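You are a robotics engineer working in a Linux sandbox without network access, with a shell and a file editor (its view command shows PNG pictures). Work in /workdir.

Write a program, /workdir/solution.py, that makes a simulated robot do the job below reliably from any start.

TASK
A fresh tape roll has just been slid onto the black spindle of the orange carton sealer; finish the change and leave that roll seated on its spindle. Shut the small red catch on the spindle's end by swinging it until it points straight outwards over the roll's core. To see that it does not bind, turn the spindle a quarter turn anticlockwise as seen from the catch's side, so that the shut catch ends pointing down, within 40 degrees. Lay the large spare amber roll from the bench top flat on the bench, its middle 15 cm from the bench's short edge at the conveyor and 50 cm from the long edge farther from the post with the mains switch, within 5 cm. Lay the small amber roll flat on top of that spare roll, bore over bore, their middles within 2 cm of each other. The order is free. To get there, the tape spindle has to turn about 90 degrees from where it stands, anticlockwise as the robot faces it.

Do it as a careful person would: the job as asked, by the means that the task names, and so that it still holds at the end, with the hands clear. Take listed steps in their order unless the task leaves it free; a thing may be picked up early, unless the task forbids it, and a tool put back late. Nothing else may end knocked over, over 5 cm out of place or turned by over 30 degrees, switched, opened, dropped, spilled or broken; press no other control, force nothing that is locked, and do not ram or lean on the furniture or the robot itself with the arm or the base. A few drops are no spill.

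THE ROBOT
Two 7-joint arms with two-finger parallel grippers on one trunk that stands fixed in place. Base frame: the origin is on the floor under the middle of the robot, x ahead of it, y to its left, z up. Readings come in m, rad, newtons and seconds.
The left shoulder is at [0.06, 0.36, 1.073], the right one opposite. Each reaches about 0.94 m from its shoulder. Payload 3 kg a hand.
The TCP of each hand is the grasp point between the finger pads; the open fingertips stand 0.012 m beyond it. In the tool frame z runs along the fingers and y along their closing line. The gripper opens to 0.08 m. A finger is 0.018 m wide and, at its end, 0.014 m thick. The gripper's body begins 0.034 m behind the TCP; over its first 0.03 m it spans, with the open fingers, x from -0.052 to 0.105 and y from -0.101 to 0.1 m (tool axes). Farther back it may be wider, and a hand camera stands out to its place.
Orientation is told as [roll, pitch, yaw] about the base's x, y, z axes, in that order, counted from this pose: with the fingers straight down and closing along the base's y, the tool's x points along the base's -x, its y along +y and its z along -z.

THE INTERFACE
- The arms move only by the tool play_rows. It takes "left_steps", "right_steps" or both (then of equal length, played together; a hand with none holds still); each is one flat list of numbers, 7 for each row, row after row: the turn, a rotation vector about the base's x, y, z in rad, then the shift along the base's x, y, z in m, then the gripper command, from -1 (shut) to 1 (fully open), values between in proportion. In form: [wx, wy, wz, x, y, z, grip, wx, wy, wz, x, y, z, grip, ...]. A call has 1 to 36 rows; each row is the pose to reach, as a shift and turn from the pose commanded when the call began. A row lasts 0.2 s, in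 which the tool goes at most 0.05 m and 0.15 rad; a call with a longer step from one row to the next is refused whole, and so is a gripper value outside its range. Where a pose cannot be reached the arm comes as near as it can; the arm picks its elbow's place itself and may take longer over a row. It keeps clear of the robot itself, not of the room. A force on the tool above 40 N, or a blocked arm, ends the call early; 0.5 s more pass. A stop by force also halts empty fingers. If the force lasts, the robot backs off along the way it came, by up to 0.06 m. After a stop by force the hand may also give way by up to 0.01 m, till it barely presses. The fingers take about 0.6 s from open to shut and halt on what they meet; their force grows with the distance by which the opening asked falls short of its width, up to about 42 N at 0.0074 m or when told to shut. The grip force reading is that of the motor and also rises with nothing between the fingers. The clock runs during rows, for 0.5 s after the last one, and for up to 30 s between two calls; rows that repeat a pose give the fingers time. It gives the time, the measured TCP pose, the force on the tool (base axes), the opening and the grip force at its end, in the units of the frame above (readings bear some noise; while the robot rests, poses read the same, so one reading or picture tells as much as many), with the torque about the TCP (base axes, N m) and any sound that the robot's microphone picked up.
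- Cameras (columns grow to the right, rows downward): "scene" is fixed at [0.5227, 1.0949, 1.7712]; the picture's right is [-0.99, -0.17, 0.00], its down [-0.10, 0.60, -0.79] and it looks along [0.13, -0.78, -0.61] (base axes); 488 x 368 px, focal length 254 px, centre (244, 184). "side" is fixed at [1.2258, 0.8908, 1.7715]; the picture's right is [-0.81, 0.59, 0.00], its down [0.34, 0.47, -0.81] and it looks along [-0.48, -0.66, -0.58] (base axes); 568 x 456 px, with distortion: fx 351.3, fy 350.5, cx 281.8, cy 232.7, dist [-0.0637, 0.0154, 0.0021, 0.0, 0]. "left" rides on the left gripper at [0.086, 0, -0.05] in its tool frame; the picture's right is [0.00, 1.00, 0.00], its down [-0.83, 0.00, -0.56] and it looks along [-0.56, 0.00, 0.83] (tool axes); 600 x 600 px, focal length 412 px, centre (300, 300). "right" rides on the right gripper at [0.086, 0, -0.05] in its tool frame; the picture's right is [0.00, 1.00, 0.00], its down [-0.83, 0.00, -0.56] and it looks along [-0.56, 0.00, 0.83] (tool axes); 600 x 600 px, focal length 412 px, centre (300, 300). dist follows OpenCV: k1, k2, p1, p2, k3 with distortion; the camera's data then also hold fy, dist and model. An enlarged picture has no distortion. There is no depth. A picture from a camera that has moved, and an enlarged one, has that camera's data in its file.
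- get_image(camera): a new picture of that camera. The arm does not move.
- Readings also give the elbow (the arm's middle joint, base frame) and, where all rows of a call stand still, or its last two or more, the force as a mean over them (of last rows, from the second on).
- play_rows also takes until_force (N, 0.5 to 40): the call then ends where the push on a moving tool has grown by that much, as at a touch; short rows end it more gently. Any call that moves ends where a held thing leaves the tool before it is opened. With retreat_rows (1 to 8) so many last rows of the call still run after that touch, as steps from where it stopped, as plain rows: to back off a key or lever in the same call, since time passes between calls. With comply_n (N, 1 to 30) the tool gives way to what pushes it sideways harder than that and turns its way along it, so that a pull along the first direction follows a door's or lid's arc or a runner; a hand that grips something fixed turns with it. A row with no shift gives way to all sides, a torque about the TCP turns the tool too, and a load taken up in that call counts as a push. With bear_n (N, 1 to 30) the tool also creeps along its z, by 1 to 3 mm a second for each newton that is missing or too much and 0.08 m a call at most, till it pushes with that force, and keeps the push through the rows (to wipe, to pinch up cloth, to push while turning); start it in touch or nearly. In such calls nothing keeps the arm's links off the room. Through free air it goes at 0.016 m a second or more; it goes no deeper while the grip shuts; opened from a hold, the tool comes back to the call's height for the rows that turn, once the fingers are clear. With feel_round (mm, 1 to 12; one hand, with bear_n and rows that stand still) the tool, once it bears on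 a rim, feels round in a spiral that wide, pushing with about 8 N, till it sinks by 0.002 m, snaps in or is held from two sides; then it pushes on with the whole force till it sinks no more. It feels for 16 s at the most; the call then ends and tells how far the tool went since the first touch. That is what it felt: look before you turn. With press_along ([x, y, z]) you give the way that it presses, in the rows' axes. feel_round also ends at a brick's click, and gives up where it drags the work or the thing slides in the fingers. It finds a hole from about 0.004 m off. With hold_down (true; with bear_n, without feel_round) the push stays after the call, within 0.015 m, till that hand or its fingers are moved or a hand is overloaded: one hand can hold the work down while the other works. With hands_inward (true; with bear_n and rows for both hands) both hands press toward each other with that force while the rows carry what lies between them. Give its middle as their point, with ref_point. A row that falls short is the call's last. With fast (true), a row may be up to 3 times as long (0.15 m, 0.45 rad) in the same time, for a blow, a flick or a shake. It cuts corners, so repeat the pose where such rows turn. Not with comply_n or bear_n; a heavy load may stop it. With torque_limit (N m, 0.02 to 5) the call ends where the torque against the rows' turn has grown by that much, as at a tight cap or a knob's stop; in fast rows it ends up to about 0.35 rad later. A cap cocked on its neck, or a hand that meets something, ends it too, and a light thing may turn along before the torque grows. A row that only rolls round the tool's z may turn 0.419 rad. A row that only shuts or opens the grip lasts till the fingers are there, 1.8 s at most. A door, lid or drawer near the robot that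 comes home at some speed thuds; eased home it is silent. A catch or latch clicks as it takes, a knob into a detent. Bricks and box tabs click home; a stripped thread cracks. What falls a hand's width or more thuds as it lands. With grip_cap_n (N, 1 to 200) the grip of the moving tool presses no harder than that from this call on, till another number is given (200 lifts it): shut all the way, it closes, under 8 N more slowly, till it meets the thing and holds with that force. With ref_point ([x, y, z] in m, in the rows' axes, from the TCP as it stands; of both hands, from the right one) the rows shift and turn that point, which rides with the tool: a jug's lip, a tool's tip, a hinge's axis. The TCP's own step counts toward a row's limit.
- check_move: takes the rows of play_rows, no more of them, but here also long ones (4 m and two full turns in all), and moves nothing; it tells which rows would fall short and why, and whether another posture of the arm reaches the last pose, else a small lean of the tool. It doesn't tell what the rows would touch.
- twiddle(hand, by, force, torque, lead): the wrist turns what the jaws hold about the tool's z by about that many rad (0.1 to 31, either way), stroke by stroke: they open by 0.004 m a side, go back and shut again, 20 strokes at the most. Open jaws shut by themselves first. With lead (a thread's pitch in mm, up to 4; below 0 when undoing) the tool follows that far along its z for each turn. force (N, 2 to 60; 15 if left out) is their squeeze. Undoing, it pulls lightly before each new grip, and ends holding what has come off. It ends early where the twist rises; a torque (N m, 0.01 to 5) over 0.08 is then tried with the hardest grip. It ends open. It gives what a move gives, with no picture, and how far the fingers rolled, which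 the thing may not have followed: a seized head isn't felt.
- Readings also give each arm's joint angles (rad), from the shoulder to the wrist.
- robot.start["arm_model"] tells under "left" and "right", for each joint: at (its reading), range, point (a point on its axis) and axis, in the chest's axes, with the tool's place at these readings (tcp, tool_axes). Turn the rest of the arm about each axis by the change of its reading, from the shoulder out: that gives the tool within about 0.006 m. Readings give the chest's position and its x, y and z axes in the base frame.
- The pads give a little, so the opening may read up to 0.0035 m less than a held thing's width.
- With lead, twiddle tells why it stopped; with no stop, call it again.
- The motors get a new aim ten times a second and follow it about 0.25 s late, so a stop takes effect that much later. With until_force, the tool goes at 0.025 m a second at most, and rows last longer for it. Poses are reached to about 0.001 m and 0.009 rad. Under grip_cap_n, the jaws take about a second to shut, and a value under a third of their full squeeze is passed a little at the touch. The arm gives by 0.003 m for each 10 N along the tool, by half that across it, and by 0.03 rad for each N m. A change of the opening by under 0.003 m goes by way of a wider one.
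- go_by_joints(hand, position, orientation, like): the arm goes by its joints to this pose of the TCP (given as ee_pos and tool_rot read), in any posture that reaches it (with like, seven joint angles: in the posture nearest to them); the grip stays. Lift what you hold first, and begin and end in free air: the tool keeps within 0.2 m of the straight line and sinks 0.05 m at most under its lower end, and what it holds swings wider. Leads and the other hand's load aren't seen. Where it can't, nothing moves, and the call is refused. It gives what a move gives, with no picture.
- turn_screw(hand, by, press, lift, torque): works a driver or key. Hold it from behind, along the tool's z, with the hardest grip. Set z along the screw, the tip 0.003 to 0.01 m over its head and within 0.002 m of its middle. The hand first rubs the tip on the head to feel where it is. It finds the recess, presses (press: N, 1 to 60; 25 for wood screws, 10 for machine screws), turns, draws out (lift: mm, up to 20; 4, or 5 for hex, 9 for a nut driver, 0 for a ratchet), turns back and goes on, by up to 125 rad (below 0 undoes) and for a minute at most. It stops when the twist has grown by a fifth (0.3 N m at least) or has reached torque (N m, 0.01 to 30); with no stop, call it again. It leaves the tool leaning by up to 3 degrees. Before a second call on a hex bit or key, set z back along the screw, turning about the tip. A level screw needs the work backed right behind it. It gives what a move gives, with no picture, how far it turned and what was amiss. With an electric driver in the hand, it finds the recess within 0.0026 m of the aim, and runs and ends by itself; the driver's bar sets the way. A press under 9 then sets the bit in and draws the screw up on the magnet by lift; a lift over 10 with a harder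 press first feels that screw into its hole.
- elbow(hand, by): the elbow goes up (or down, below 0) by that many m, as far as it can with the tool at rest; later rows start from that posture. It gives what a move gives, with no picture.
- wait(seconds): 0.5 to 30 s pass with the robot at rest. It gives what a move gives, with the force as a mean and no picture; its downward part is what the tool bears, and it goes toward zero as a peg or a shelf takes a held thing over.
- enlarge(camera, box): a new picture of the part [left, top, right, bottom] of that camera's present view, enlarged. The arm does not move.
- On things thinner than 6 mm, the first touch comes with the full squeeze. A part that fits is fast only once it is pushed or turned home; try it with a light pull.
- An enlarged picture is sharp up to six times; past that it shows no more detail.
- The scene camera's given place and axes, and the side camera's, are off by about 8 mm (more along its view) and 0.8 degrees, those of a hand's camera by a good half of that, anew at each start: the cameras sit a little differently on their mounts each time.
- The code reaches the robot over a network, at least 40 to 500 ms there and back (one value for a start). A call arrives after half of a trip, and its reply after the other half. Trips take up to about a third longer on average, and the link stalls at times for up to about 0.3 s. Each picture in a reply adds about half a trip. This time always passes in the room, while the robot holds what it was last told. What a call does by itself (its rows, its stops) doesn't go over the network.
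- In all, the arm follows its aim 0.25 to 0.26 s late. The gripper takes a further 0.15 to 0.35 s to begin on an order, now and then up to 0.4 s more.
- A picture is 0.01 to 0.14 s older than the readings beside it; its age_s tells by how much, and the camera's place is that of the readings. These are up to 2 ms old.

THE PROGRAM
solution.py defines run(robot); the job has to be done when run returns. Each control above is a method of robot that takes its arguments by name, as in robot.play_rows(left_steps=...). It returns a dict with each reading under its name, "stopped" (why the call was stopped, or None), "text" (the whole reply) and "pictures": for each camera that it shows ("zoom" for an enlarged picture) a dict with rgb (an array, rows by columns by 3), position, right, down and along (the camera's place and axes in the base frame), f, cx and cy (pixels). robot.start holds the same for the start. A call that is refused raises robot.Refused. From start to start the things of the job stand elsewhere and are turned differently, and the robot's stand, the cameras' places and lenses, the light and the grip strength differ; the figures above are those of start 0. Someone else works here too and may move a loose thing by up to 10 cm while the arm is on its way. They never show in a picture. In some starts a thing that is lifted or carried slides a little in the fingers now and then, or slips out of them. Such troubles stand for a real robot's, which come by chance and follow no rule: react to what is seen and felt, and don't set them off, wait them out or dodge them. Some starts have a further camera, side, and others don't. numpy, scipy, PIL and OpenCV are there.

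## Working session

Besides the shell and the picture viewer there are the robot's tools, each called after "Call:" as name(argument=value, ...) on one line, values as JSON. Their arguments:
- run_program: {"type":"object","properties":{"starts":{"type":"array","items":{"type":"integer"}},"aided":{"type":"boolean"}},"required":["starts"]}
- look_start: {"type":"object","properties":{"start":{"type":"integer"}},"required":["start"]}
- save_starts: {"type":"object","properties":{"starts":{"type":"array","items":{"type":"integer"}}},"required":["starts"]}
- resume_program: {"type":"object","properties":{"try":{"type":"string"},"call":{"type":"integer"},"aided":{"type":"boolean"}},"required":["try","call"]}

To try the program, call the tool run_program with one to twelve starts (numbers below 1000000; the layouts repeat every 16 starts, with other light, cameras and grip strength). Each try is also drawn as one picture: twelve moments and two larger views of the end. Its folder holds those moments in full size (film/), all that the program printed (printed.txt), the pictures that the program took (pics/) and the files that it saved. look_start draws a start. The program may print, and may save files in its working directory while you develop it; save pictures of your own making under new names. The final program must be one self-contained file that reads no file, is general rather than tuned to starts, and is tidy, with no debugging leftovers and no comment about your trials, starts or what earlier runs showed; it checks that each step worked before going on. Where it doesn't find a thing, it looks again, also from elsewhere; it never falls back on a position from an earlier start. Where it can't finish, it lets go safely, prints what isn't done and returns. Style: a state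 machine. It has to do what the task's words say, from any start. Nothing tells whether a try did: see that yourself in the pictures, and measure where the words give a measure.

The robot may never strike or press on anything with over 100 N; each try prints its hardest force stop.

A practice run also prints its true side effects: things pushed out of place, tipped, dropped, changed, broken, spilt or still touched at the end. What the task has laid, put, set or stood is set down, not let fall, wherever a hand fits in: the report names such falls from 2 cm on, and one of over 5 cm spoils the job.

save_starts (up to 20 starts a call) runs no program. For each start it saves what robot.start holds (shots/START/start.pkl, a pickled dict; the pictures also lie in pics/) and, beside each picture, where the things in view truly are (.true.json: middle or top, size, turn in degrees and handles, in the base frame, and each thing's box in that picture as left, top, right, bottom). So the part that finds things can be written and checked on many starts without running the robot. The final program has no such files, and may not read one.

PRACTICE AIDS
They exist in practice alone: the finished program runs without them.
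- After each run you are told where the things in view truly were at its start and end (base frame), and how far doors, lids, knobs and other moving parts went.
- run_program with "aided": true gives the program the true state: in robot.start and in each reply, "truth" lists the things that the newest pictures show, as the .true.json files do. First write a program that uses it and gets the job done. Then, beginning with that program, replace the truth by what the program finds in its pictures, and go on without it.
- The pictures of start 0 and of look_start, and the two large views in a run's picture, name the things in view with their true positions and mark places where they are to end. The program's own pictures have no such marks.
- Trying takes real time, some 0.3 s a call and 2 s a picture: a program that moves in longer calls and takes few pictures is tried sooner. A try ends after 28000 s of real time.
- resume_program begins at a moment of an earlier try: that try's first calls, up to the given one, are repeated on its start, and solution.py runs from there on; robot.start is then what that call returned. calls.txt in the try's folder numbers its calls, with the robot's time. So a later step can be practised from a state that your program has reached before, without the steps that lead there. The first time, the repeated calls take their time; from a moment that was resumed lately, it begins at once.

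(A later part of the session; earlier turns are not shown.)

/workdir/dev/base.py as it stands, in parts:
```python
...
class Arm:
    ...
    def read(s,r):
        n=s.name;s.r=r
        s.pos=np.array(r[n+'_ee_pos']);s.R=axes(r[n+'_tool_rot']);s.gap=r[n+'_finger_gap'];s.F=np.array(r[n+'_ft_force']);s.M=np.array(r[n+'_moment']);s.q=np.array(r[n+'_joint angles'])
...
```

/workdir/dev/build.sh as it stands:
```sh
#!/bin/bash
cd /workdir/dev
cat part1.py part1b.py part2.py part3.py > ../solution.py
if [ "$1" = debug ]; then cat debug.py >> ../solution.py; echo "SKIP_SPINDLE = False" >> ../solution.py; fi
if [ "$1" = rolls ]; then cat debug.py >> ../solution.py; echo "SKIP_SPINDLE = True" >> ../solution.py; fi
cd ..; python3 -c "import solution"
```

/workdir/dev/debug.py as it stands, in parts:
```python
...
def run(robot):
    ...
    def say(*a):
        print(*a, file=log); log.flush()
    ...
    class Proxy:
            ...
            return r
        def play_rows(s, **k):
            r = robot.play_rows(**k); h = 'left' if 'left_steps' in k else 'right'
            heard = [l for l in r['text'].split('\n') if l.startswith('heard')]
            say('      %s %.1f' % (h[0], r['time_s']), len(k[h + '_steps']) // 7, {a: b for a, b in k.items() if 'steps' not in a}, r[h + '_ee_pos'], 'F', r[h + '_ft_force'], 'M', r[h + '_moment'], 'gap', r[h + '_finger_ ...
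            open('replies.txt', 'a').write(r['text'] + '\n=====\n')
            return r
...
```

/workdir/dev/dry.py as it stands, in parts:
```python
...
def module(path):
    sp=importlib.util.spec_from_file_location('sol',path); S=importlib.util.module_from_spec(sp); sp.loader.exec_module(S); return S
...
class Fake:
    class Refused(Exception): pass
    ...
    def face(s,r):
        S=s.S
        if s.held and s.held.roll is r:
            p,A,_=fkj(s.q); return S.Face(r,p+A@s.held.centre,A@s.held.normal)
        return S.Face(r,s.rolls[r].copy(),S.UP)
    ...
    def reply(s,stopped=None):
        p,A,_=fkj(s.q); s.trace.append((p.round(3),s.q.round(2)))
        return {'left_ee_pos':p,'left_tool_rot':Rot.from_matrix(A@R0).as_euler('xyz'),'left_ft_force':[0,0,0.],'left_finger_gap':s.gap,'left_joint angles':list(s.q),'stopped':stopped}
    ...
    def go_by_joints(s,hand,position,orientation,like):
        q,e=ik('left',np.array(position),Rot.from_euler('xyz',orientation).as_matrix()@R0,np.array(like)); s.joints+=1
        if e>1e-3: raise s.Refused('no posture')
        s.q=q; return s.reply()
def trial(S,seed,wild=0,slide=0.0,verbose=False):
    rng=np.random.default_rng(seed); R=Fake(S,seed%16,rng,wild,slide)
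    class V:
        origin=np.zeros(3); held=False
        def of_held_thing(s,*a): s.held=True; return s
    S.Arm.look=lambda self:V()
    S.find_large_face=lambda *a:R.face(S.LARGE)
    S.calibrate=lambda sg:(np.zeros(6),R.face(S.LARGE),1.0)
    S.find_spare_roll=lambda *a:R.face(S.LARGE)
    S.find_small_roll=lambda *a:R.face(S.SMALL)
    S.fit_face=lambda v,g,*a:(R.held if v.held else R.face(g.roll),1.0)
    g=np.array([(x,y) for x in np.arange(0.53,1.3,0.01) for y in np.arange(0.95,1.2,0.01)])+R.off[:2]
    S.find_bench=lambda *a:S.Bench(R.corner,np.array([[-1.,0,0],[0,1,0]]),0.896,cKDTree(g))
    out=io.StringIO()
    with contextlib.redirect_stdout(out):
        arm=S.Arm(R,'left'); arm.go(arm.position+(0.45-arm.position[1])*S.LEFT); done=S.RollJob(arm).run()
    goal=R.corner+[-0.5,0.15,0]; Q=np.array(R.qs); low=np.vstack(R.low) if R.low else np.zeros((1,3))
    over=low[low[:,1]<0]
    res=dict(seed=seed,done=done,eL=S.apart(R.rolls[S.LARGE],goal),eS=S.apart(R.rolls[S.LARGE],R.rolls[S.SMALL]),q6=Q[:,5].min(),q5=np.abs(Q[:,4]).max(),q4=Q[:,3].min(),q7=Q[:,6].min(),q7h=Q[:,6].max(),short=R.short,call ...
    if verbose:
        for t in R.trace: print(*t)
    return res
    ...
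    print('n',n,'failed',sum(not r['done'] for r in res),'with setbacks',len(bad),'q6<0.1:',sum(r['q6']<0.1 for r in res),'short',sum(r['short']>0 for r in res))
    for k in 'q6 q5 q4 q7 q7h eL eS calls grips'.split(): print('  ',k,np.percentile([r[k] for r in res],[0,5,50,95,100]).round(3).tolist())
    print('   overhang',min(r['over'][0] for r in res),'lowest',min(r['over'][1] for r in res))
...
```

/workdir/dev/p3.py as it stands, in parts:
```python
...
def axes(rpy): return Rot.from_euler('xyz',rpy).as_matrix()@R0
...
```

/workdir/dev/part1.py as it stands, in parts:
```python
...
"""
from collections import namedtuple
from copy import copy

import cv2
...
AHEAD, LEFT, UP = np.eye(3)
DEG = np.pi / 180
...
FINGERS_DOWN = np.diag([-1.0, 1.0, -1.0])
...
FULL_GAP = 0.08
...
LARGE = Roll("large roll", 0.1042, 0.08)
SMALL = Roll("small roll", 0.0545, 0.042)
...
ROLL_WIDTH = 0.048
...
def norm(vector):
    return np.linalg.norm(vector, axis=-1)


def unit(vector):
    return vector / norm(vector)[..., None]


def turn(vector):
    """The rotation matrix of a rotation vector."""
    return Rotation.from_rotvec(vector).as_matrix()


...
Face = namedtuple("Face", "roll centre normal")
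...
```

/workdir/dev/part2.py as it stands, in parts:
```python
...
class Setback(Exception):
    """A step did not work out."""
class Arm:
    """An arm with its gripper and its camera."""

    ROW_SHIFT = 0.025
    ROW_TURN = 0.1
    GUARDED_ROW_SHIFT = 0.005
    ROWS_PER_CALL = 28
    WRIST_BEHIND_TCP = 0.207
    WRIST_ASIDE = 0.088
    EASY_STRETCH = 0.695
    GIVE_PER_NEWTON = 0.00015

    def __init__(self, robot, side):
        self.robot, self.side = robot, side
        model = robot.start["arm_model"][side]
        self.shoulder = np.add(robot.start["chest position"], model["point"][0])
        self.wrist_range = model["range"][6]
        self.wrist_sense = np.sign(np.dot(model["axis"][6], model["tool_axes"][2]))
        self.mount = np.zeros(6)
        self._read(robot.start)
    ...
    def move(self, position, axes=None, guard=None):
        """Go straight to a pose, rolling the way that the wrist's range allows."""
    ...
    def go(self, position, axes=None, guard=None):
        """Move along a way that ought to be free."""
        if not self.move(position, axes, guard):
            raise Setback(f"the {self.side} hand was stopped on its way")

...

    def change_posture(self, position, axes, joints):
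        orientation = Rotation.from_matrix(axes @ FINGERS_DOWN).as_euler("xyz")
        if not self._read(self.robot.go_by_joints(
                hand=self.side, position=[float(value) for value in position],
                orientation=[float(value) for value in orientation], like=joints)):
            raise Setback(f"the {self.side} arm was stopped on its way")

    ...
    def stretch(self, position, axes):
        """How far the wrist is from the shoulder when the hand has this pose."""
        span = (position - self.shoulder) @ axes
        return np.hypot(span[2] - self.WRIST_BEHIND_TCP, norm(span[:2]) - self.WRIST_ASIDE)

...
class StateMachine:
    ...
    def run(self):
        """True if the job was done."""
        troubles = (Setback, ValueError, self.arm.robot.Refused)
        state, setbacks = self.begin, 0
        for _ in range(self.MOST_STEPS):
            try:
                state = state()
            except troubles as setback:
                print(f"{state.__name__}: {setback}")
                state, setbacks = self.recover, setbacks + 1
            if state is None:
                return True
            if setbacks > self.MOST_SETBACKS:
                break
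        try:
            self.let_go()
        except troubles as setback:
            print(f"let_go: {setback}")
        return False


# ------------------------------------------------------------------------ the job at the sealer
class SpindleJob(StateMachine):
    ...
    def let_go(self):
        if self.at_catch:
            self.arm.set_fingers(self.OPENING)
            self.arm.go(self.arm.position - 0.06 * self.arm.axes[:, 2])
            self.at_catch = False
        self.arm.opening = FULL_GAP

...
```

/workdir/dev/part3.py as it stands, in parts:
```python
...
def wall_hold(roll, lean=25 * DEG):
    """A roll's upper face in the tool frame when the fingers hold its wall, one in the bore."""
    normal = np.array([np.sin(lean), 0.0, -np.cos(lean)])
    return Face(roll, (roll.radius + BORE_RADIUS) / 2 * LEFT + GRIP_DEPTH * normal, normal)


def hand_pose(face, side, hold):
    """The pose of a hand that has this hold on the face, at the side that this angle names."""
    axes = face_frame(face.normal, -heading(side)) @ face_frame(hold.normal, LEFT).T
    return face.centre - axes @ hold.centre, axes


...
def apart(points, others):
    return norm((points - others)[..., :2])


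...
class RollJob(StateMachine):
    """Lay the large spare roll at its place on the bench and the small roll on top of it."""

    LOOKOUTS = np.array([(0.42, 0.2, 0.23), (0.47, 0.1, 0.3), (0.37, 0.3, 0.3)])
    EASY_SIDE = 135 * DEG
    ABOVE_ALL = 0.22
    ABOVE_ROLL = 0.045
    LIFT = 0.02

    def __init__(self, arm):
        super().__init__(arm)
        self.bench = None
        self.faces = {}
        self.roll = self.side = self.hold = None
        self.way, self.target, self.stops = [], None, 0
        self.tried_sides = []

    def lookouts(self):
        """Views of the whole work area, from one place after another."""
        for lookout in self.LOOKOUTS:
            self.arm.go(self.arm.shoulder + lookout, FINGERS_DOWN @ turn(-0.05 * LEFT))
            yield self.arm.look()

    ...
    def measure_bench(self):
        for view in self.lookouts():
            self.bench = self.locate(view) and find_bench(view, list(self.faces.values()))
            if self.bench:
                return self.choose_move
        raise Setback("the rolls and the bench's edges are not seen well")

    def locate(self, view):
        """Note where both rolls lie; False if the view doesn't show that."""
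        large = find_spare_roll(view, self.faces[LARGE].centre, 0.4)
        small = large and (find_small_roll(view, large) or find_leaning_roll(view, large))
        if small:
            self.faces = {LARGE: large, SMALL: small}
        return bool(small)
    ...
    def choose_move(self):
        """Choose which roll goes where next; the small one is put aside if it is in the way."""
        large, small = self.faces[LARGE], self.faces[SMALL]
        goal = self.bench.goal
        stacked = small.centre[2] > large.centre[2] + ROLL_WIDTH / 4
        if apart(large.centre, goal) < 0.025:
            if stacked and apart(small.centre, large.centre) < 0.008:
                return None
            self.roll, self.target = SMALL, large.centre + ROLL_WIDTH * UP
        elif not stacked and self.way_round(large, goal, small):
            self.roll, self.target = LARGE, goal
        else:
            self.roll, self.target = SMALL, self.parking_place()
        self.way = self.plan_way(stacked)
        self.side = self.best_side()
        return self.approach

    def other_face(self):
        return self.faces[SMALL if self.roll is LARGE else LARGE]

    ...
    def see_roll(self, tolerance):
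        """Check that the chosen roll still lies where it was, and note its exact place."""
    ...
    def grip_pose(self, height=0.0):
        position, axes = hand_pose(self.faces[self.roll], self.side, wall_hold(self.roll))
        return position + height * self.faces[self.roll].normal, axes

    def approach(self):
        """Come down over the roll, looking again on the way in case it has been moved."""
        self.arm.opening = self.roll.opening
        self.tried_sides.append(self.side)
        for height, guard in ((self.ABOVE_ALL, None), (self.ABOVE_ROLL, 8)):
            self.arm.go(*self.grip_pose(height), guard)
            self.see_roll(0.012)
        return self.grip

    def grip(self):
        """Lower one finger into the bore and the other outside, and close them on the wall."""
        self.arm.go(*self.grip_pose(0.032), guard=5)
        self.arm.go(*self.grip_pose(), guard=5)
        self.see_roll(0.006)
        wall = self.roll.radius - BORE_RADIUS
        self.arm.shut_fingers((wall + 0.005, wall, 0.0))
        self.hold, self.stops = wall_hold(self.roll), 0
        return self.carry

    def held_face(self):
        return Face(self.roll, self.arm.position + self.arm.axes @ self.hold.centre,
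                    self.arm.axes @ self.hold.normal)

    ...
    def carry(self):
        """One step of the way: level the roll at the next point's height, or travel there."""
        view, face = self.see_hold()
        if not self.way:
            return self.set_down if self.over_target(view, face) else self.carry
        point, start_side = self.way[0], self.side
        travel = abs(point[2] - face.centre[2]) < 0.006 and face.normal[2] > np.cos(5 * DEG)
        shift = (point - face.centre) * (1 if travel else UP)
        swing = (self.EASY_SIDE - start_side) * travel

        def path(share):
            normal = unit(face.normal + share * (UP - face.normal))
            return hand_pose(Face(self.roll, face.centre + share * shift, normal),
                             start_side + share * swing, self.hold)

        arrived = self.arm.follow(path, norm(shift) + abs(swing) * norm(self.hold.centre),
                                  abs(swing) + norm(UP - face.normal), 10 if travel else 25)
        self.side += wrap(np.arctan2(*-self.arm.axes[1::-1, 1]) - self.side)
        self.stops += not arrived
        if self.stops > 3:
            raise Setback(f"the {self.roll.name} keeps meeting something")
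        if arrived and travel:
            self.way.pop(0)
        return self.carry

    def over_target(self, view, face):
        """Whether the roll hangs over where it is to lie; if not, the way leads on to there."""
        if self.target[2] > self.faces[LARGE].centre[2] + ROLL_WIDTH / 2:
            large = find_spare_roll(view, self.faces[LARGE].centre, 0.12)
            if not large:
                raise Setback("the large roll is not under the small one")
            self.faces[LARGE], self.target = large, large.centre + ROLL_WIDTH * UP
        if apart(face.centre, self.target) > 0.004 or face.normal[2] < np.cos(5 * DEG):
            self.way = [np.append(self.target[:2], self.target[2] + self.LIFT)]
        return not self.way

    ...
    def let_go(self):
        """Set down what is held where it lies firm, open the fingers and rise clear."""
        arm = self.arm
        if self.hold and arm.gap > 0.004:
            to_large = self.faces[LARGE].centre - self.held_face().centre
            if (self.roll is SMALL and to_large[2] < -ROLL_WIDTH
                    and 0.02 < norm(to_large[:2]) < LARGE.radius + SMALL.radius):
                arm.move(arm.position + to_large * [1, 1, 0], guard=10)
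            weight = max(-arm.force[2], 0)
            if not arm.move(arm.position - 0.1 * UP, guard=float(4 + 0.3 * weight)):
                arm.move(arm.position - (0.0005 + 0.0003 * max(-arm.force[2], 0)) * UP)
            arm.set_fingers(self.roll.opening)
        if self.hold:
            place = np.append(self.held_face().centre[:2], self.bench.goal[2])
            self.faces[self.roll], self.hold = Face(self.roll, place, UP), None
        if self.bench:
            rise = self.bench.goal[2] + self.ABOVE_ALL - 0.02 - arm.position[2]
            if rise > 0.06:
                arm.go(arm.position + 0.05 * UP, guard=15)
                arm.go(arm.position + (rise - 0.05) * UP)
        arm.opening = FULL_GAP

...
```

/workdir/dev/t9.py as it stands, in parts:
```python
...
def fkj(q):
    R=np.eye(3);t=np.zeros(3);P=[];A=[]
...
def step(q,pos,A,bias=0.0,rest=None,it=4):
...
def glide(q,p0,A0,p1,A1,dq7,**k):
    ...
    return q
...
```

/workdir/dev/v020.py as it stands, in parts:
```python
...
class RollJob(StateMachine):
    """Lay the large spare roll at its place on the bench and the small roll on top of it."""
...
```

```bash
cd /workdir/dev; mkdir -p bak020; cp part1.py part1b.py part2.py part3.py bak020/; python3 - <<'EOF'
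def sub(path, pairs):
    t=open(path).read()
    for a,b in pairs:
        assert t.count(a)==1,(path,a,t.count(a))
        t=t.replace(a,b)
    open(path,'w').write(t)
sub('part1.py',[("from collections import namedtuple\n","from collections import namedtuple\nfrom contextlib import suppress\n")])
sub('part2.py',[
("    EASY_STRETCH = 0.695\n","    EASY_STRETCH = 0.695\n    MOST_STRETCH = 0.705\n"),
("""    def change_posture(self, position, axes, joints):
""","""    def change_posture(self, position, axes, joints):
        \"\"\"Go to a pose through free air, ending in a posture like these joint angles.\"\"\"
"""),
("""        self.let_go()
        return self.find_roll if self.arm.axes[:, 2] @ AHEAD > 0.7 else self.begin
""","""        self.let_go()
        if self.face:
            with suppress(Setback):
                self.arm.go(self.arm.shoulder + self.LOOKOUTS[0], self.FACING_AHEAD)
        return self.begin
"""),
])
sub('part3.py',[
("""    EASY_SIDE = 135 * DEG
""","""    LOOKING_DOWN = FINGERS_DOWN @ turn(-0.05 * LEFT)
    ELBOW_UP = [-0.2, -0.3, -0.2, 1.8, 0.0, 1.6, -0.4]
    ELBOW_OUT = [-1.4, 0.8, 1.1, 2.3, -1.5, 0.9, -1.6]  # Keeps the wrist bent at a near roll.
    EASY_SIDE = 135 * DEG
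"""),
("""        self.roll = self.side = self.hold = None
""","""        self.roll = self.side = self.hold = None
        self.at_roll = False
"""),
("self.arm.go(self.arm.shoulder + lookout, FINGERS_DOWN @ turn(-0.05 * LEFT))","self.arm.go(self.arm.shoulder + lookout, self.LOOKING_DOWN)"),
("""        goal = self.bench.goal
        stacked = small.centre[2] > large.centre[2] + ROLL_WIDTH / 4
        if apart(large.centre, goal) < 0.025:
            if stacked and apart(small.centre, large.centre) < 0.008:
""","""        top = self.within_reach(self.bench.goal + ROLL_WIDTH * UP, wall_hold(SMALL),
                                Arm.EASY_STRETCH)
        goal = top - ROLL_WIDTH * UP
        stacked = small.centre[2] > large.centre[2] + ROLL_WIDTH / 4
        if apart(large.centre, goal) < 0.018 and apart(large.centre, self.bench.goal) < 0.04:
            if stacked and apart(small.centre, large.centre) < 0.01:
"""),
("""    def other_face(self):
""","""    def within_reach(self, point, hold, stretch=Arm.MOST_STRETCH):
        \"\"\"The point, drawn towards the robot until a roll with this hold can be brought there.\"\"\"
        inward = unit((self.arm.shoulder - point) * [1, 1, 0])
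        for place in point + np.outer(np.arange(0, 0.15, 0.002), inward):
            pose = hand_pose(Face(hold.roll, place, UP), self.EASY_SIDE, hold)
            if self.arm.stretch(*pose) < stretch:
                return place
        raise Setback(f"the {hold.roll.name} cannot be brought near its place")

    def other_face(self):
"""),
("""        self.arm.opening = self.roll.opening
        self.tried_sides.append(self.side)
        for height, guard in ((self.ABOVE_ALL, None), (self.ABOVE_ROLL, 8)):
            self.arm.go(*self.grip_pose(height), guard)
            self.see_roll(0.012)
        return self.grip
""","""        self.tried_sides.append(self.side)
        self.arm.change_posture(*self.grip_pose(self.ABOVE_ALL), self.ELBOW_OUT)
        self.see_roll(0.012)
        self.arm.opening = self.roll.opening
        self.arm.go(*self.grip_pose(self.ABOVE_ROLL), guard=8)
        self.see_roll(0.012)
        return self.grip
"""),
("""        self.arm.go(*self.grip_pose(0.032), guard=5)
""","""        self.at_roll = True
        self.arm.go(*self.grip_pose(0.032), guard=5)
"""),
("""        shift = (point - face.centre) * (1 if travel else UP)
""","""        end = point if travel else np.append(face.centre[:2], point[2])
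        shift = self.within_reach(end, self.hold) - face.centre
"""),
("""        if apart(face.centre, self.target) > 0.004 or face.normal[2] < np.cos(5 * DEG):
            self.way = [np.append(self.target[:2], self.target[2] + self.LIFT)]
""","""        above = self.within_reach(self.target + self.LIFT * UP, self.hold)
        if apart(face.centre, above) > 0.004 or face.normal[2] < np.cos(5 * DEG):
            self.way = [above]
"""),
("""            to_large = self.faces[LARGE].centre - self.held_face().centre
            if (self.roll is SMALL and to_large[2] < -ROLL_WIDTH
                    and 0.02 < norm(to_large[:2]) < LARGE.radius + SMALL.radius):
                arm.move(arm.position + to_large * [1, 1, 0], guard=10)
""","""            held, large = self.held_face().centre, self.faces[LARGE].centre
            if (self.roll is SMALL and held[2] > large[2] + ROLL_WIDTH
                    and 0.02 < apart(held, large) < LARGE.radius + SMALL.radius):
                above = self.within_reach(np.append(large[:2], held[2]), self.hold)
                arm.move(arm.position + above - held, guard=10)
"""),
("""        if self.bench:
            rise = self.bench.goal[2] + self.ABOVE_ALL - 0.02 - arm.position[2]
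            if rise > 0.06:
                arm.go(arm.position + 0.05 * UP, guard=15)
                arm.go(arm.position + (rise - 0.05) * UP)
        arm.opening = FULL_GAP

    def recover(self):
        self.let_go()
""","""        if self.at_roll:
            arm.go(arm.position + 0.04 * UP, guard=15)
            self.at_roll = False
        if self.bench:
            rise = self.bench.goal[2] + self.ABOVE_ALL - 0.02 - arm.position[2]
            with suppress(Setback):
                arm.go(arm.position + max(rise, 0) * UP)
        arm.opening = FULL_GAP

    def recover(self):
        \"\"\"Let go, and bring the arm back to a free posture, however it has become bent.\"\"\"
        self.let_go()
        with suppress(self.arm.robot.Refused):
            self.arm.change_posture(self.arm.shoulder + self.LOOKOUTS[0], self.LOOKING_DOWN,
                                    self.ELBOW_UP)
"""),
])
# dry run: several seeds for the posture search, and the joint-space path's deviation
sub('dry.py',[
("""        q,e=ik('left',np.array(position),Rot.from_euler('xyz',orientation).as_matrix()@R0,np.array(like)); s.joints+=1
        if e>1e-3: raise s.Refused('no posture')
        s.q=q; return s.reply()""",
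"""        like=np.array(like); A=Rot.from_euler('xyz',orientation).as_matrix()@R0; best=None
        for k in range(4):
            q=like+[0,0,0,0,0,0,(0,2,-1.5,3)[k]]
            for _ in range(25):
                p,B,J=fkj(q); e=np.r_[position-p,Rot.from_matrix(A@B.T).as_rotvec()]
                Jp=J.T@np.linalg.inv(J@J.T+1e-3*np.eye(6)); dq=Jp@e+0.3*(np.eye(7)-np.linalg.pinv(J)@J)@(like-q)
                q=np.clip(q+dq*min(1,0.5/np.abs(dq).max()),LO,HI)
            q=step(q,position,A,it=6); p,B,J=fkj(q)
            if np.linalg.norm(p-position)<1e-3 and Rot.from_matrix(A@B.T).magnitude()<0.01: best=q; break
        s.joints+=1
        if best is None: raise s.Refused('no posture')
        path=np.array([fkj(s.q+t*(best-s.q))[0] for t in np.linspace(0,1,11)])
        line=np.linspace(path[0],path[-1],30)
        s.dev=max(getattr(s,'dev',0),np.linalg.norm(path[:,None]-line,axis=2).min(1).max()); s.sink=max(getattr(s,'sink',0),min(path[0,2],path[-1,2])-path[:,2].min())
        s.q=best; return s.reply()"""),
("res=dict(seed=seed,","res=dict(dev=getattr(R,'dev',0),sink=getattr(R,'sink',0),q2=Q[:,1].max(),seed=seed,"),
("'q6 q5 q4 q7 q7h eL eS calls grips'","'q6 q5 q4 q2 q7 q7h eL eS calls grips dev sink'"),
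])
EOF
./build.sh; cp ../solution.py v022.py; export OMP_NUM_THREADS=1; python3 dry.py v022.py 16 0 0 2; time python3 dry.py v022.py 192 1 0.3
```

```text
n 16 failed 0 with setbacks 0 q6<0.1: 0 short 0
   q6 [0.558, 0.571, 0.615, 0.677, 0.687]
   q5 [1.803, 1.808, 1.919, 2.023, 2.04]
   q4 [0.913, 0.914, 1.047, 1.049, 1.049]
   q2 [1.356, 1.356, 1.397, 1.493, 1.498]
   q7 [-3.013, -2.982, -2.785, -2.664, -2.6]
   q7h [0.263, 0.322, 0.493, 0.634, 0.638]
   eL [0.0, 0.0, 0.0, 0.012, 0.012]
   eS [0.0, 0.0, 0.0, 0.0, 0.0]
   calls [44.0, 44.0, 45.0, 46.0, 46.0]
   grips [2.0, 2.0, 2.0, 2.0, 2.0]
   dev [0.082, 0.084, 0.101, 0.138, 0.139]
   sink [0.018, 0.019, 0.047, 0.072, 0.082]
   overhang 0 lowest 1
8 True [[0.66, 0.48], [0.61, 0.73]] q6 0.56 q5 1.92 q4 1.05 []
12 True [[0.63, 0.44], [0.61, 0.68]] q6 0.58 q5 1.99 q4 1.05 []
n 192 failed 0 with setbacks 0 q6<0.1: 0 short 0
   q6 [0.529, 0.556, 0.612, 0.673, 0.756]
   q5 [1.757, 1.803, 1.959, 2.18, 2.368]
   q4 [0.719, 0.761, 1.033, 1.05, 1.053]
   q2 [1.292, 1.356, 1.424, 1.531, 1.566]
   q7 [-3.071, -3.013, -2.816, -2.624, -2.6]
   q7h [0.207, 0.269, 0.471, 0.638, 0.638]
   eL [0.0, 0.0, 0.0, 0.012, 0.02]
   eS [0.0, 0.0, 0.0, 0.001, 0.008]
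   calls [43.0, 45.0, 48.0, 64.45, 72.0]
   grips [2.0, 2.0, 2.0, 3.0, 3.0]
   dev [0.046, 0.074, 0.099, 0.138, 0.143]
   sink [0.006, 0.017, 0.044, 0.07, 0.086]
   overhang -0.008644275903061827 lowest 0.17430787004079107
160 True [[0.59, 0.48], [0.67, 0.63]] q6 0.53 q5 2.08 q4 0.96 []
142 True [[0.61, 0.49], [0.58, 0.67]] q6 0.53 q5 2.17 q4 1.05 []
14 True [[0.6, 0.46], [0.58, 0.67]] q6 0.55 q5 2.04 q4 1.05 []
111 True [[0.61, 0.47], [0.54, 0.62]] q6 0.55 q5 2.09 q4 1.05 []
120 True [[0.66, 0.52], [0.61, 0.73]] q6 0.55 q5 1.92 q4 1.05 []
real	1m31.426s
user	2m57.158s
sys	0m0.268s
```

```bash
cd /workdir/dev; cat > t13.py <<'EOF'
from dry import *
S=module('v022.py')
pos=np.array([0.48,0.56,1.303]);A=S.FINGERS_DOWN@S.turn(-0.05*S.LEFT)
def path(a,b): return np.array([fkj(a+t*(b-a))[0] for t in np.linspace(0,1,7)])
q0=np.array([-0.31,-0.29,-0.12,1.79,-0.01,1.59,-0.42])
p1,A1=S.hand_pose(S.Face(S.LARGE,np.r_[0.6,0.42,0.764],S.UP),135*S.DEG,S.wall_hold(S.LARGE))
q1,e=ik('left',p1+[0,0,.22],A1,np.array(S.RollJob.ELBOW_OUT)); print(q1); print(path(q0,q1).T)
qs=np.array([-0.01,-0.32,-0.16,1.43,-0.05,2.02,-0.19])
for like in ([-2.2,0.7,1.6,1.75,-0.7,1.8,-0.9],[-2.0,0.5,1.5,1.75,-0.7,1.8,-0.9],[-2.3,1.0,1.3,1.75,-0.9,2,-0.9]):
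    q2,e=ik('left',pos,A,np.array(like)); print(q2,e,fk('left',q2,True)[2][3]); print(path(qs,q2).T)
    q3=glide(q2,pos,A,p1+[0,0,.22],A1,0); print('  ->',q3,glide(q3,p1+[0,0,.22],A1,p1,A1,0))
EOF
python3 t13.py
```

```text
[-1.84  0.8   1.71  2.47 -1.45  1.01 -1.57]
[[0.48 0.51 0.51 0.5  0.51 0.53 0.55]
 [0.56 0.59 0.61 0.6  0.56 0.51 0.47]
 [1.31 1.18 1.06 0.96 0.9  0.9  0.97]]
[-2.27  0.61  2.24  1.77 -0.48  1.71 -0.03] 5.365083768010063e-06 [0.02 0.51 1.36]
[[0.43 0.49 0.53 0.55 0.55 0.53 0.48]
 [0.45 0.44 0.46 0.49 0.51 0.54 0.56]
 [1.44 1.36 1.27 1.2  1.18 1.22 1.3 ]]
  -> [-1.83  0.84  1.71  2.47 -1.47  1.04 -1.57] [-1.4   1.05  1.07  2.35 -2.04  0.94 -1.22]
[-2.25  0.63  2.23  1.77 -0.49  1.72 -0.02] 6.7440497545581075e-06 [0.02 0.51 1.36]
[[0.43 0.49 0.53 0.55 0.55 0.53 0.48]
 [0.45 0.44 0.46 0.49 0.51 0.53 0.56]
 [1.44 1.35 1.26 1.2  1.18 1.22 1.3 ]]
  -> [-1.82  0.87  1.72  2.47 -1.49  1.07 -1.57] [-1.42  1.07  1.08  2.35 -2.05  0.96 -1.23]
[-2.15  0.7   2.21  1.76 -0.57  1.76  0.04] 5.51275931854165e-06 [0.02 0.54 1.35]
[[0.43 0.49 0.54 0.55 0.55 0.53 0.48]
 [0.45 0.44 0.46 0.48 0.5  0.53 0.56]
 [1.44 1.35 1.26 1.19 1.17 1.21 1.3 ]]
  -> [-1.8   1.    1.72  2.47 -1.55  1.19 -1.56] [-1.47  1.17  1.13  2.36 -2.09  1.05 -1.28]
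```

```bash
cd /workdir/dev; python3 - <<'EOF'
t=open('debug.py').read()
t=t.replace("""        def play_rows(s, **k):""","""        def go_by_joints(s, **k):
            try:
                r = robot.go_by_joints(**k)
            except robot.Refused as e:
                say('      JOINTS refused', e); raise
            h = k['hand']
            say('      JOINTS %s %.1f' % (h[0], r['time_s']), r[h + '_ee_pos'], 'q', r[h + '_joint angles'], 'elbow', r[h + '_elbow'], r['stopped'] or '')
            open('replies.txt', 'a').write(r['text'] + '\\n=====\\n')
            return r
        def play_rows(s, **k):""")
open('debug.py','w').write(t)
EOF
./build.sh rolls
```

```text
(no output)
```

Call:
run_program(starts=[2000,6484], aided=true)

```text
start 2000: the program ran to its end; ended at 151 s after 74 calls; force stops 0; side effects: none; picture: runs/022_start2000/film.png
truly, at the start (base frame, m): tape spindle middle [0.824, -0.379, 1.311], turned to 0.0 degrees (shut 0.0, open 360.0); spare machine tape roll middle [0.635, 0.425, 0.74], turned -23.0 degrees; hand tape roll middle [0.666, 0.633, 0.74], turned -2.0 degrees
truly, at the end (base frame, m): tape spindle middle [0.824, -0.379, 1.311], turned to 0.0 degrees (shut 0.0, open 360.0); spare machine tape roll middle [0.875, 0.466, 0.74], turned -24.0 degrees; hand tape roll middle [0.875, 0.465, 0.788], turned 1.0 degrees; steel roller middle [0.804, 0.28, 0.691], turned to 0.0 degrees (shut 0.0, open 360.0); steel roller middle [0.804, 0.215, 0.691], turned to 0.0 degrees (shut 0.0, open 360.0)
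truly, parts that move: tape spindle turns from 0 (shut) to 360 (open) degrees: 0 at the start, 0 to 0 on the way, 0 at the end; steel roller turns from 0 (shut) to 360 (open) degrees: 0 at the start, 0 to 0 on the way, 0 at the end; steel roller turns from 0 (shut) to 360 (open) degrees: 0 at the start, 0 to 0 on the way, 0 at the end; steel roller turns from 0 (shut) to 360 (open) degrees: 0 at the start, 0 to 0 on the way, 0 at the end; steel roller turns from 0 (shut) to 360 (open) degrees: 0 at the start, 0 to 0 on the way, 0 at the end; steel roller turns from 0 (shut) to 360 (open) degrees: 0 at the start, 0 to 0 on the way, 0 at the end; main switch turns from -45 (shut) to 45 (open) degrees: 45 at the start, 45 to 45 on the way, 45 at the end

start 6484: the program ran to its end; ended at 156 s after 76 calls; force stops 0; side effects: none; picture: runs/022_start6484/film.png
truly, at the start (base frame, m): tape roll catch middle [0.825, -0.358, 1.318], turned to 100.0 degrees (shut 0.0, open 120.0); tape spindle middle [0.874, -0.379, 1.311], turned to 0.0 degrees (shut 0.0, open 360.0); spare machine tape roll middle [0.733, 0.422, 0.74], turned 54.0 degrees; hand tape roll middle [0.654, 0.664, 0.74], turned 69.0 degrees; mains isolator middle [0.317, 0.07, 1.125], turned to 45.0 degrees (shut -45.0, open 45.0)
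truly, at the end (base frame, m): tape roll catch middle [0.825, -0.358, 1.318], turned to 100.0 degrees (shut 0.0, open 120.0); tape spindle middle [0.874, -0.379, 1.311], turned to 0.0 degrees (shut 0.0, open 360.0); spare machine tape roll middle [0.903, 0.464, 0.74], turned 56.0 degrees; hand tape roll middle [0.903, 0.465, 0.788], turned 67.0 degrees; steel roller middle [0.854, 0.28, 0.691], turned to 0.0 degrees (shut 0.0, open 360.0); steel roller middle [0.854, 0.215, 0.691], turned to 0.0 degrees (shut 0.0, open 360.0)
truly, parts that move: tape roll catch turns from 0 (shut) to 120 (open) degrees: 100 at the start, 100 to 100 on the way, 100 at the end; tape spindle turns from 0 (shut) to 360 (open) degrees: 0 at the start, 0 to 0 on the way, 0 at the end; mains isolator turns from -45 (shut) to 45 (open) degrees: 45 at the start, 45 to 45 on the way, 45 at the end; steel roller turns from 0 (shut) to 360 (open) degrees: 0 at the start, 0 to 0 on the way, 0 at the end; steel roller turns from 0 (shut) to 360 (open) degrees: 0 at the start, 0 to 0 on the way, 0 at the end; steel roller turns from 0 (shut) to 360 (open) degrees: 0 at the start, 0 to 0 on the way, 0 at the end; steel roller turns from 0 (shut) to 360 (open) degrees: 0 at the start, 0 to 0 on the way, 0 at the end; steel roller turns from 0 (shut) to 360 (open) degrees: 0 at the start, 0 to 0 on the way, 0 at the end
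```

```bash
cd /workdir; for s in 2000 6484; do cat runs/022_start$s/printed.txt; awk '/^measure_bench/{f=1} f' runs/022_start$s/log.txt | grep -v -E "^ +pic" | sed -E 's/ M \[[^]]*\]//; s/ F \[[^]]*\]//' | cut -c1-175 | grep -v -E "^carry|^grip|^approach| 4 \{\}" ; done | head -120
```

```text
measure_bench
      l 36.4 29 {} [0.4803, 0.5614, 1.3021] gap 0.0801 q [-0.321, -0.283, -0.112, 1.789, -0.005, 1.593, -0.428]  
   = [('large', [0.6357, 0.4238, 0.7395], 0.0), ('small', [0.667, 0.6316, 0.7395], 0.0)] side None hold None 
choose_move
   = [('large', [0.6357, 0.4238, 0.7395], 0.0), ('small', [0.667, 0.6316, 0.7395], 0.0)] side 136 hold None [[0.637, 0.445, 0.783], [0.879, 0.466, 0.783]]
      JOINTS l 41.6 [0.5841, 0.4728, 0.9704] q [-1.712, 0.504, 1.562, 2.374, -1.25, 0.775, -1.623] elbow [0.1205, 0.5236, 1.3492] 
      l 46.4 19 {'until_force': 8} [0.5848, 0.4714, 0.8815] gap 0.0801 q [-1.408, 0.604, 1.203, 2.349, -1.52, 0.726, -1.412]  
      l 50.7 18 {'until_force': 8} [0.5842, 0.475, 0.7952] gap 0.0801 q [-1.229, 0.785, 0.976, 2.278, -1.785, 0.742, -1.243]  
   = [('large', [0.6358, 0.4241, 0.7395], 0.0), ('small', [0.667, 0.6316, 0.7395], 0.0)] side 136 hold None 
      l 52.7 4 {'until_force': 5} [0.5842, 0.4729, 0.7817] gap 0.0801 q [-1.211, 0.822, 0.956, 2.267, -1.841, 0.756, -1.203]  
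      l 55.0 8 {'until_force': 5} [0.5848, 0.4725, 0.7504] gap 0.0801 q [-1.157, 0.89, 0.89, 2.224, -1.904, 0.759, -1.169]  
      l 61.6 2 {} [0.5847, 0.473, 0.7503] gap 0.0688 q [-1.157, 0.888, 0.89, 2.224, -1.904, 0.759, -1.169]  
   = [('large', [0.636, 0.4241, 0.7392], 0.1), ('small', [0.667, 0.6316, 0.7395], 0.0)] side 136 hold [0. 0. 0.] 
      l 63.8 6 {'until_force': 25} [0.5848, 0.4709, 0.7706] gap 0.0688 q [-1.216, 0.862, 0.941, 2.244, -1.798, 0.719, -1.26]  
   = [('large', [0.6366, 0.4215, 0.7588], 1.0), ('small', [0.667, 0.6316, 0.7395], 0.0)] side 136 hold [-1.4  1.4  2.3] 
      l 66.2 3 {'until_force': 25} [0.5849, 0.4709, 0.7723] gap 0.0688 q [-1.253, 0.874, 0.941, 2.251, -1.864, 0.648, -1.211]  
   = [('large', [0.638, 0.4216, 0.7601], 0.8), ('small', [0.667, 0.6316, 0.7395], 0.0)] side 136 hold [-3.   2.1  8.3] 
      l 68.5 7 {'until_force': 10} [0.5857, 0.4958, 0.773] gap 0.0688 q [-1.279, 0.871, 0.925, 2.232, -1.847, 0.625, -1.293]  
   = [('large', [0.6377, 0.4449, 0.7596], 0.2), ('small', [0.667, 0.6316, 0.7395], 0.0)] side 135 hold [-3.2  2.7  8.4] 
      l 74.8 26 {'until_force': 10} [0.7095, 0.5075, 0.7721] gap 0.0688 q [-1.063, 1.079, 0.908, 1.827, -1.655, 0.717, -1.541]  
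      l 80.5 25 {'until_force': 10} [0.8252, 0.5166, 0.772] gap 0.0688 q [-0.817, 1.312, 0.927, 1.314, -1.501, 0.826, -1.815]  
   = [('large', [0.8772, 0.4658, 0.7589], 0.1), ('small', [0.667, 0.6316, 0.7395], 0.0)] side 135 hold [-2.9  2.6  8.1] 
   = [('large', [0.8769, 0.465, 0.7598], 1.2), ('small', [0.667, 0.6316, 0.7395], 0.0)] side 135 hold [-2.9  2.7  7.1] 
set_down
      l 82.8 21 {'until_force': 8.02} [0.8252, 0.5164, 0.7536] gap 0.0688 q [-0.794, 1.333, 0.894, 1.29, -1.515, 0.799, -1.799] stopped in row 6 (left hand): the force on the 
      l 83.9 2 {} [0.827, 0.5163, 0.7534] gap 0.0688 q [-0.787, 1.337, 0.892, 1.278, -1.511, 0.799, -1.805]  
      l 89.8 10 {'until_force': 15} [0.8264, 0.5165, 0.7889] gap 0.0799 q [-0.813, 1.271, 0.915, 1.326, -1.454, 0.824, -1.827]  
      l 92.8 8 {} [0.8258, 0.5156, 0.964] gap 0.0799 q [-0.916, 1.037, 1.11, 1.408, -1.278, 1.023, -1.932]  
   = [('large', [0.8752, 0.4654, 0.7395], 0.0), ('small', [0.667, 0.6316, 0.7395], 0.0)] side 135 hold None 
inspect
      l 95.2 9 {} [0.7855, 0.5627, 1.1481] gap 0.0799 q [-1.049, 0.801, 1.279, 1.354, -1.126, 1.272, -2.128]  
   = [('large', [0.8759, 0.4644, 0.7395], 0.0), ('small', [0.6664, 0.6321, 0.7395], 0.0)] side 135 hold None 
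choose_move
   = [('large', [0.8759, 0.4644, 0.7395], 0.0), ('small', [0.6664, 0.6321, 0.7395], 0.0)] side 134 hold None [[0.732, 0.579, 0.783], [0.876, 0.464, 0.831]]
      JOINTS l 99.2 [0.6351, 0.6645, 0.9704] q [-1.595, 0.717, 1.232, 2.014, -1.269, 0.77, -2.037] elbow [0.1319, 0.5887, 1.2941] 
      l 104.7 19 {'until_force': 8} [0.6344, 0.6639, 0.8812] gap 0.0419 q [-1.452, 0.813, 1.026, 1.997, -1.461, 0.672, -1.894]  
      l 109.0 18 {'until_force': 8} [0.6341, 0.665, 0.7948] gap 0.0419 q [-1.344, 0.963, 0.878, 1.922, -1.662, 0.625, -1.765]  
   = [('large', [0.8759, 0.4644, 0.7395], 0.0), ('small', [0.6665, 0.6319, 0.7395], 0.0)] side 134 hold None 
      l 110.8 4 {'until_force': 5} [0.6345, 0.6653, 0.7832] gap 0.0419 q [-1.34, 0.995, 0.874, 1.906, -1.695, 0.632, -1.751]  
      l 113.1 8 {'until_force': 5} [0.6348, 0.6659, 0.7504] gap 0.0419 q [-1.297, 1.052, 0.819, 1.861, -1.756, 0.609, -1.71]  
      l 119.7 2 {} [0.6347, 0.6657, 0.7504] gap 0.0176 q [-1.297, 1.051, 0.817, 1.862, -1.772, 0.604, -1.696]  
   = [('large', [0.8759, 0.4644, 0.7395], 0.0), ('small', [0.6668, 0.6327, 0.7395], 0.4)] side 134 hold [0. 0. 0.] 
      l 121.6 5 {'until_force': 25} [0.6349, 0.6657, 0.7689] gap 0.0176 q [-1.321, 1.021, 0.85, 1.885, -1.724, 0.627, -1.737]  
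   = [('large', [0.8759, 0.4644, 0.7395], 0.0), ('small', [0.6693, 0.6336, 0.7589], 0.2)] side 134 hold [ 2.7  1.  -0. ] 
      l 126.2 18 {'until_force': 10} [0.6975, 0.6114, 0.7688] gap 0.0175 q [-1.152, 1.089, 0.871, 1.759, -1.684, 0.717, -1.684]  
   = [('large', [0.8759, 0.4644, 0.7395], 0.0), ('small', [0.7325, 0.5798, 0.7589], 0.2)] side 135 hold [2.5 1.  0.1] 
      l 129.5 11 {'until_force': 25} [0.6976, 0.6108, 0.8186] gap 0.0175 q [-1.201, 1.004, 0.939, 1.813, -1.593, 0.752, -1.738]  
   = [('large', [0.8759, 0.4644, 0.7395], 0.0), ('small', [0.7325, 0.5791, 0.8088], 0.2)] side 135 hold [ 2.5  1.1 -0.2] 
      l 134.6 20 {'until_force': 10} [0.77, 0.5523, 0.8171] gap 0.0175 q [-0.979, 1.112, 0.939, 1.59, -1.543, 0.855, -1.747]  
      l 139.2 19 {'until_force': 10} [0.8414, 0.4954, 0.8175] gap 0.0175 q [-0.735, 1.244, 0.939, 1.276, -1.492, 0.956, -1.81]  
   = [('large', [0.8759, 0.4644, 0.7395], 0.0), ('small', [0.8766, 0.4636, 0.8072], 0.1)] side 135 hold [2.5 1.3 0.3] 
   = [('large', [0.8762, 0.4649, 0.7395], 0.0), ('small', [0.8761, 0.4632, 0.8078], 1.0)] side 135 hold [ 2.5  1.3 -0.3] 
set_down
      l 141.8 21 {'until_force': 4.75} [0.842, 0.4954, 0.7985] gap 0.0175 q [-0.717, 1.269, 0.908, 1.258, -1.506, 0.923, -1.796] stopped in row 6 (left hand): the force on the
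      l 142.8 2 {} [0.8409, 0.4957, 0.7986] gap 0.0175 q [-0.721, 1.265, 0.908, 1.264, -1.506, 0.923, -1.792]  
      l 147.4 10 {'until_force': 15} [0.841, 0.4957, 0.8373] gap 0.0421 q [-0.737, 1.199, 0.932, 1.293, -1.452, 0.963, -1.822]  
      l 149.4 7 {} [0.8418, 0.496, 0.9632] gap 0.0421 q [-0.796, 1.047, 1.07, 1.316, -1.339, 1.114, -1.916]  
   = [('large', [0.8762, 0.4649, 0.7395], 0.0), ('small', [0.876, 0.4636, 0.7395], 0.0)] side 135 hold None 
inspect
   = [('large', [0.8759, 0.465, 0.7395], 0.0), ('small', [0.8754, 0.4634, 0.7875], 0.0)] side 135 hold None 
choose_move
   = [('large', [0.8759, 0.465, 0.7395], 0.0), ('small', [0.8754, 0.4634, 0.7875], 0.0)] side 135 hold None []
measure_bench
      l 37.9 29 {} [0.4796, 0.5606, 1.304] gap 0.0798 q [-0.419, -0.29, -0.031, 1.796, 0.016, 1.585, -0.45]  
   = [('large', [0.7339, 0.4218, 0.7396], 0.0), ('small', [0.6537, 0.6635, 0.7396], 0.0)] side None hold None 
choose_move
   = [('large', [0.7339, 0.4218, 0.7396], 0.0), ('small', [0.6537, 0.6635, 0.7396], 0.0)] side 135 hold None [[0.747, 0.464, 0.784], [0.919, 0.467, 0.784]]
      JOINTS l 42.3 [0.6837, 0.4719, 0.9706] q [-1.267, 0.672, 1.255, 2.035, -1.281, 0.908, -1.679] elbow [0.2017, 0.5422, 1.3072] 
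      l 47.3 19 {'until_force': 8} [0.6838, 0.4724, 0.8811] gap 0.0798 q [-1.133, 0.789, 1.065, 2.023, -1.475, 0.836, -1.539]  
      l 51.6 18 {'until_force': 8} [0.6853, 0.4716, 0.795] gap 0.0798 q [-1.023, 0.944, 0.92, 1.955, -1.662, 0.801, -1.421]  
   = [('large', [0.7341, 0.4219, 0.7396], 0.0), ('small', [0.6537, 0.6635, 0.7396], 0.0)] side 135 hold None 
      l 53.5 4 {'until_force': 5} [0.6831, 0.4716, 0.7832] gap 0.0798 q [-1.005, 0.956, 0.895, 1.951, -1.693, 0.796, -1.395]  
      l 55.9 8 {'until_force': 5} [0.6835, 0.4723, 0.7507] gap 0.0798 q [-0.977, 1.026, 0.855, 1.909, -1.751, 0.785, -1.367]  
      l 63.0 2 {} [0.6834, 0.4724, 0.7508] gap 0.0687 q [-0.977, 1.026, 0.855, 1.911, -1.751, 0.785, -1.367]  
   = [('large', [0.7337, 0.4225, 0.7399], 0.1), ('small', [0.6537, 0.6635, 0.7396], 0.0)] side 135 hold [0. 0. 0.] 
      l 65.2 5 {'until_force': 25} [0.6836, 0.4724, 0.7692] gap 0.0687 q [-0.991, 0.986, 0.878, 1.93, -1.693, 0.792, -1.407]  
   = [('large', [0.734, 0.4217, 0.7576], 0.8), ('small', [0.6537, 0.6635, 0.7396], 0.0)] side 135 hold [-0.4  0.8 -0.2] 
      l 67.7 3 {'until_force': 25} [0.6839, 0.4708, 0.7718] gap 0.0687 q [-1.049, 1.035, 0.932, 1.906, -1.534, 0.791, -1.56]  
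   = [('large', [0.7351, 0.42, 0.76], 0.5), ('small', [0.6537, 0.6635, 0.7396], 0.0)] side 136 hold [-3.2  1.5  2.2] 
      l 69.4 3 {'until_force': 25} [0.6821, 0.4698, 0.7731] gap 0.0687 q [-1.086, 1.082, 0.979, 1.873, -1.361, 0.831, -1.731]  
   = [('large', [0.7329, 0.4185, 0.7594], 0.1), ('small', [0.6537, 0.6635, 0.7396], 0.0)] side 135 hold [-5.2  1.7  5.1] 
      l 72.7 11 {'until_force': 10} [0.6957, 0.5154, 0.7747] gap 0.0687 q [-1.114, 1.126, 0.983, 1.773, -1.279, 0.86, -1.892]  
   = [('large', [0.747, 0.4643, 0.7611], 0.3), ('small', [0.6537, 0.6635, 0.7396], 0.0)] side 135 hold [-4.6  1.9  5.7] 
      l 77.3 17 {'until_force': 10} [0.7743, 0.5169, 0.7749] gap 0.0687 q [-0.915, 1.262, 0.977, 1.419, -1.213, 0.969, -2.012]  
      l 82.2 17 {'until_force': 10} [0.854, 0.5148, 0.7732] gap 0.0687 q [-0.597, 1.457, 0.962, 0.829, -1.112, 1.107, -2.227]  
   = [('large', [0.9054, 0.4635, 0.7591], 0.0), ('small', [0.6537, 0.6635, 0.7396], 0.0)] side 135 hold [-4.8  2.2  5.8] 
   = [('large', [0.9055, 0.4643, 0.7593], 0.2), ('small', [0.6537, 0.6635, 0.7396], 0.0)] side 135 hold [-4.2  1.7  5.6] 
set_down
      l 84.6 21 {'until_force': 7.81} [0.8543, 0.5151, 0.7539] gap 0.0687 q [-0.569, 1.496, 0.941, 0.778, -1.101, 1.089, -2.244] stopped in row 6 (left hand): the force on the
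      l 85.8 2 {} [0.8541, 0.5152, 0.7539] gap 0.0687 q [-0.571, 1.496, 0.939, 0.778, -1.101, 1.087, -2.244]  
      l 91.9 10 {'until_force': 15} [0.8548, 0.5154, 0.7927] gap 0.0798 q [-0.6, 1.415, 0.944, 0.848, -1.073, 1.119, -2.229]  
      l 94.2 8 {} [0.8542, 0.5157, 0.9633] gap 0.0798 q [-0.63, 1.185, 1.037, 0.864, -0.986, 1.342, -2.253]  
   = [('large', [0.9027, 0.4645, 0.7396], 0.0), ('small', [0.6537, 0.6635, 0.7396], 0.0)] side 135 hold None 
inspect
      l 97.2 11 {} [0.7945, 0.5803, 1.1757] gap 0.0798 q [-0.958, 0.766, 1.171, 1.216, -1.031, 1.292, -2.224]  
   = [('large', [0.9049, 0.4644, 0.7396], 0.0), ('small', [0.6546, 0.6634, 0.7396], 0.0)] side 135 hold None 
choose_move
   = [('large', [0.9049, 0.4644, 0.7396], 0.0), ('small', [0.6546, 0.6634, 0.7396], 0.0)] side 137 hold None [[0.761, 0.579, 0.784], [0.905, 0.464, 0.832]]
      JOINTS l 100.6 [0.621, 0.6948, 0.9711] q [-1.63, 0.705, 1.213, 2.007, -1.251, 0.75, -2.047] elbow [0.1221, 0.5904, 1.2944] 
      l 105.5 19 {'until_force': 8} [0.6214, 0.6954, 0.8826] gap 0.0418 q [-1.497, 0.817, 1.023, 1.984, -1.449, 0.67, -1.908]  
      l 110.0 19 {'until_force': 8} [0.6207, 0.6943, 0.7961] gap 0.0418 q [-1.389, 0.963, 0.878, 1.915, -1.667, 0.625, -1.761]  
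   = [('large', [0.9049, 0.4644, 0.7396], 0.0), ('small', [0.655, 0.6637, 0.7396], 0.0)] side 137 hold None 
      l 112.0 4 {'until_force': 5} [0.6218, 0.695, 0.7824] gap 0.0418 q [-1.367, 0.986, 0.853, 1.892, -1.684, 0.625, -1.752]  
      l 114.3 8 {'until_force': 5} [0.6213, 0.6944, 0.7508] gap 0.0418 q [-1.342, 1.056, 0.819, 1.854, -1.749, 0.609, -1.716]  
      l 121.2 2 {} [0.6212, 0.6944, 0.7509] gap 0.0179 q [-1.344, 1.056, 0.819, 1.854, -1.749, 0.607, -1.717]  
   = [('large', [0.9049, 0.4644, 0.7396], 0.0), ('small', [0.6549, 0.663, 0.74], 0.2)] side 137 hold [0. 0. 0.] 
      l 123.4 5 {'until_force': 25} [0.6204, 0.6954, 0.7694] gap 0.0178 q [-1.363, 1.018, 0.841, 1.876, -1.679, 0.614, -1.766]  
   = [('large', [0.9049, 0.4644, 0.7396], 0.0), ('small', [0.6559, 0.6643, 0.7595], 0.3)] side 137 hold [ 1.5  1.1 -0.3] 
      l 130.3 29 {'until_force': 10} [0.7271, 0.6095, 0.7701] gap 0.0178 q [-1.082, 1.138, 0.871, 1.646, -1.616, 0.752, -1.754]  
   = [('large', [0.9049, 0.4644, 0.7396], 0.0), ('small', [0.7617, 0.5777, 0.7597], 0.3)] side 135 hold [ 1.7  0.9 -0. ] 
      l 133.7 11 {'until_force': 25} [0.7267, 0.6106, 0.8178] gap 0.0178 q [-1.133, 1.061, 0.937, 1.696, -1.538, 0.792, -1.806]  
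   = [('large', [0.9049, 0.4644, 0.7396], 0.0), ('small', [0.7613, 0.5784, 0.8076], 0.0)] side 135 hold [ 1.6  1.2 -0.1] 
      l 138.9 20 {'until_force': 10} [0.8016, 0.5517, 0.8177] gap 0.0178 q [-0.897, 1.176, 0.935, 1.435, -1.489, 0.895, -1.829]  
      l 143.4 19 {'until_force': 10} [0.8705, 0.4972, 0.8181] gap 0.0178 q [-0.635, 1.326, 0.941, 1.065, -1.442, 0.995, -1.918]  
   = [('large', [0.9049, 0.4644, 0.7396], 0.0), ('small', [0.9049, 0.465, 0.8078], 0.1)] side 135 hold [ 1.5  1.1 -0.2] 
   = [('large', [0.9044, 0.4644, 0.7396], 0.0), ('small', [0.9045, 0.4651, 0.8076], 0.7)] side 135 hold [1.5 0.8 0. ] 
set_down
      l 146.0 21 {'until_force': 4.24} [0.8702, 0.4974, 0.7999] gap 0.0178 q [-0.621, 1.353, 0.916, 1.045, -1.443, 0.969, -1.913] stopped in row 6 (left hand): the force on th
      l 147.1 2 {} [0.8703, 0.4972, 0.7998] gap 0.0178 q [-0.621, 1.353, 0.916, 1.045, -1.445, 0.967, -1.911]  
      l 151.8 10 {'until_force': 15} [0.8703, 0.4965, 0.839] gap 0.0418 q [-0.642, 1.279, 0.932, 1.093, -1.405, 0.998, -1.92]  
```

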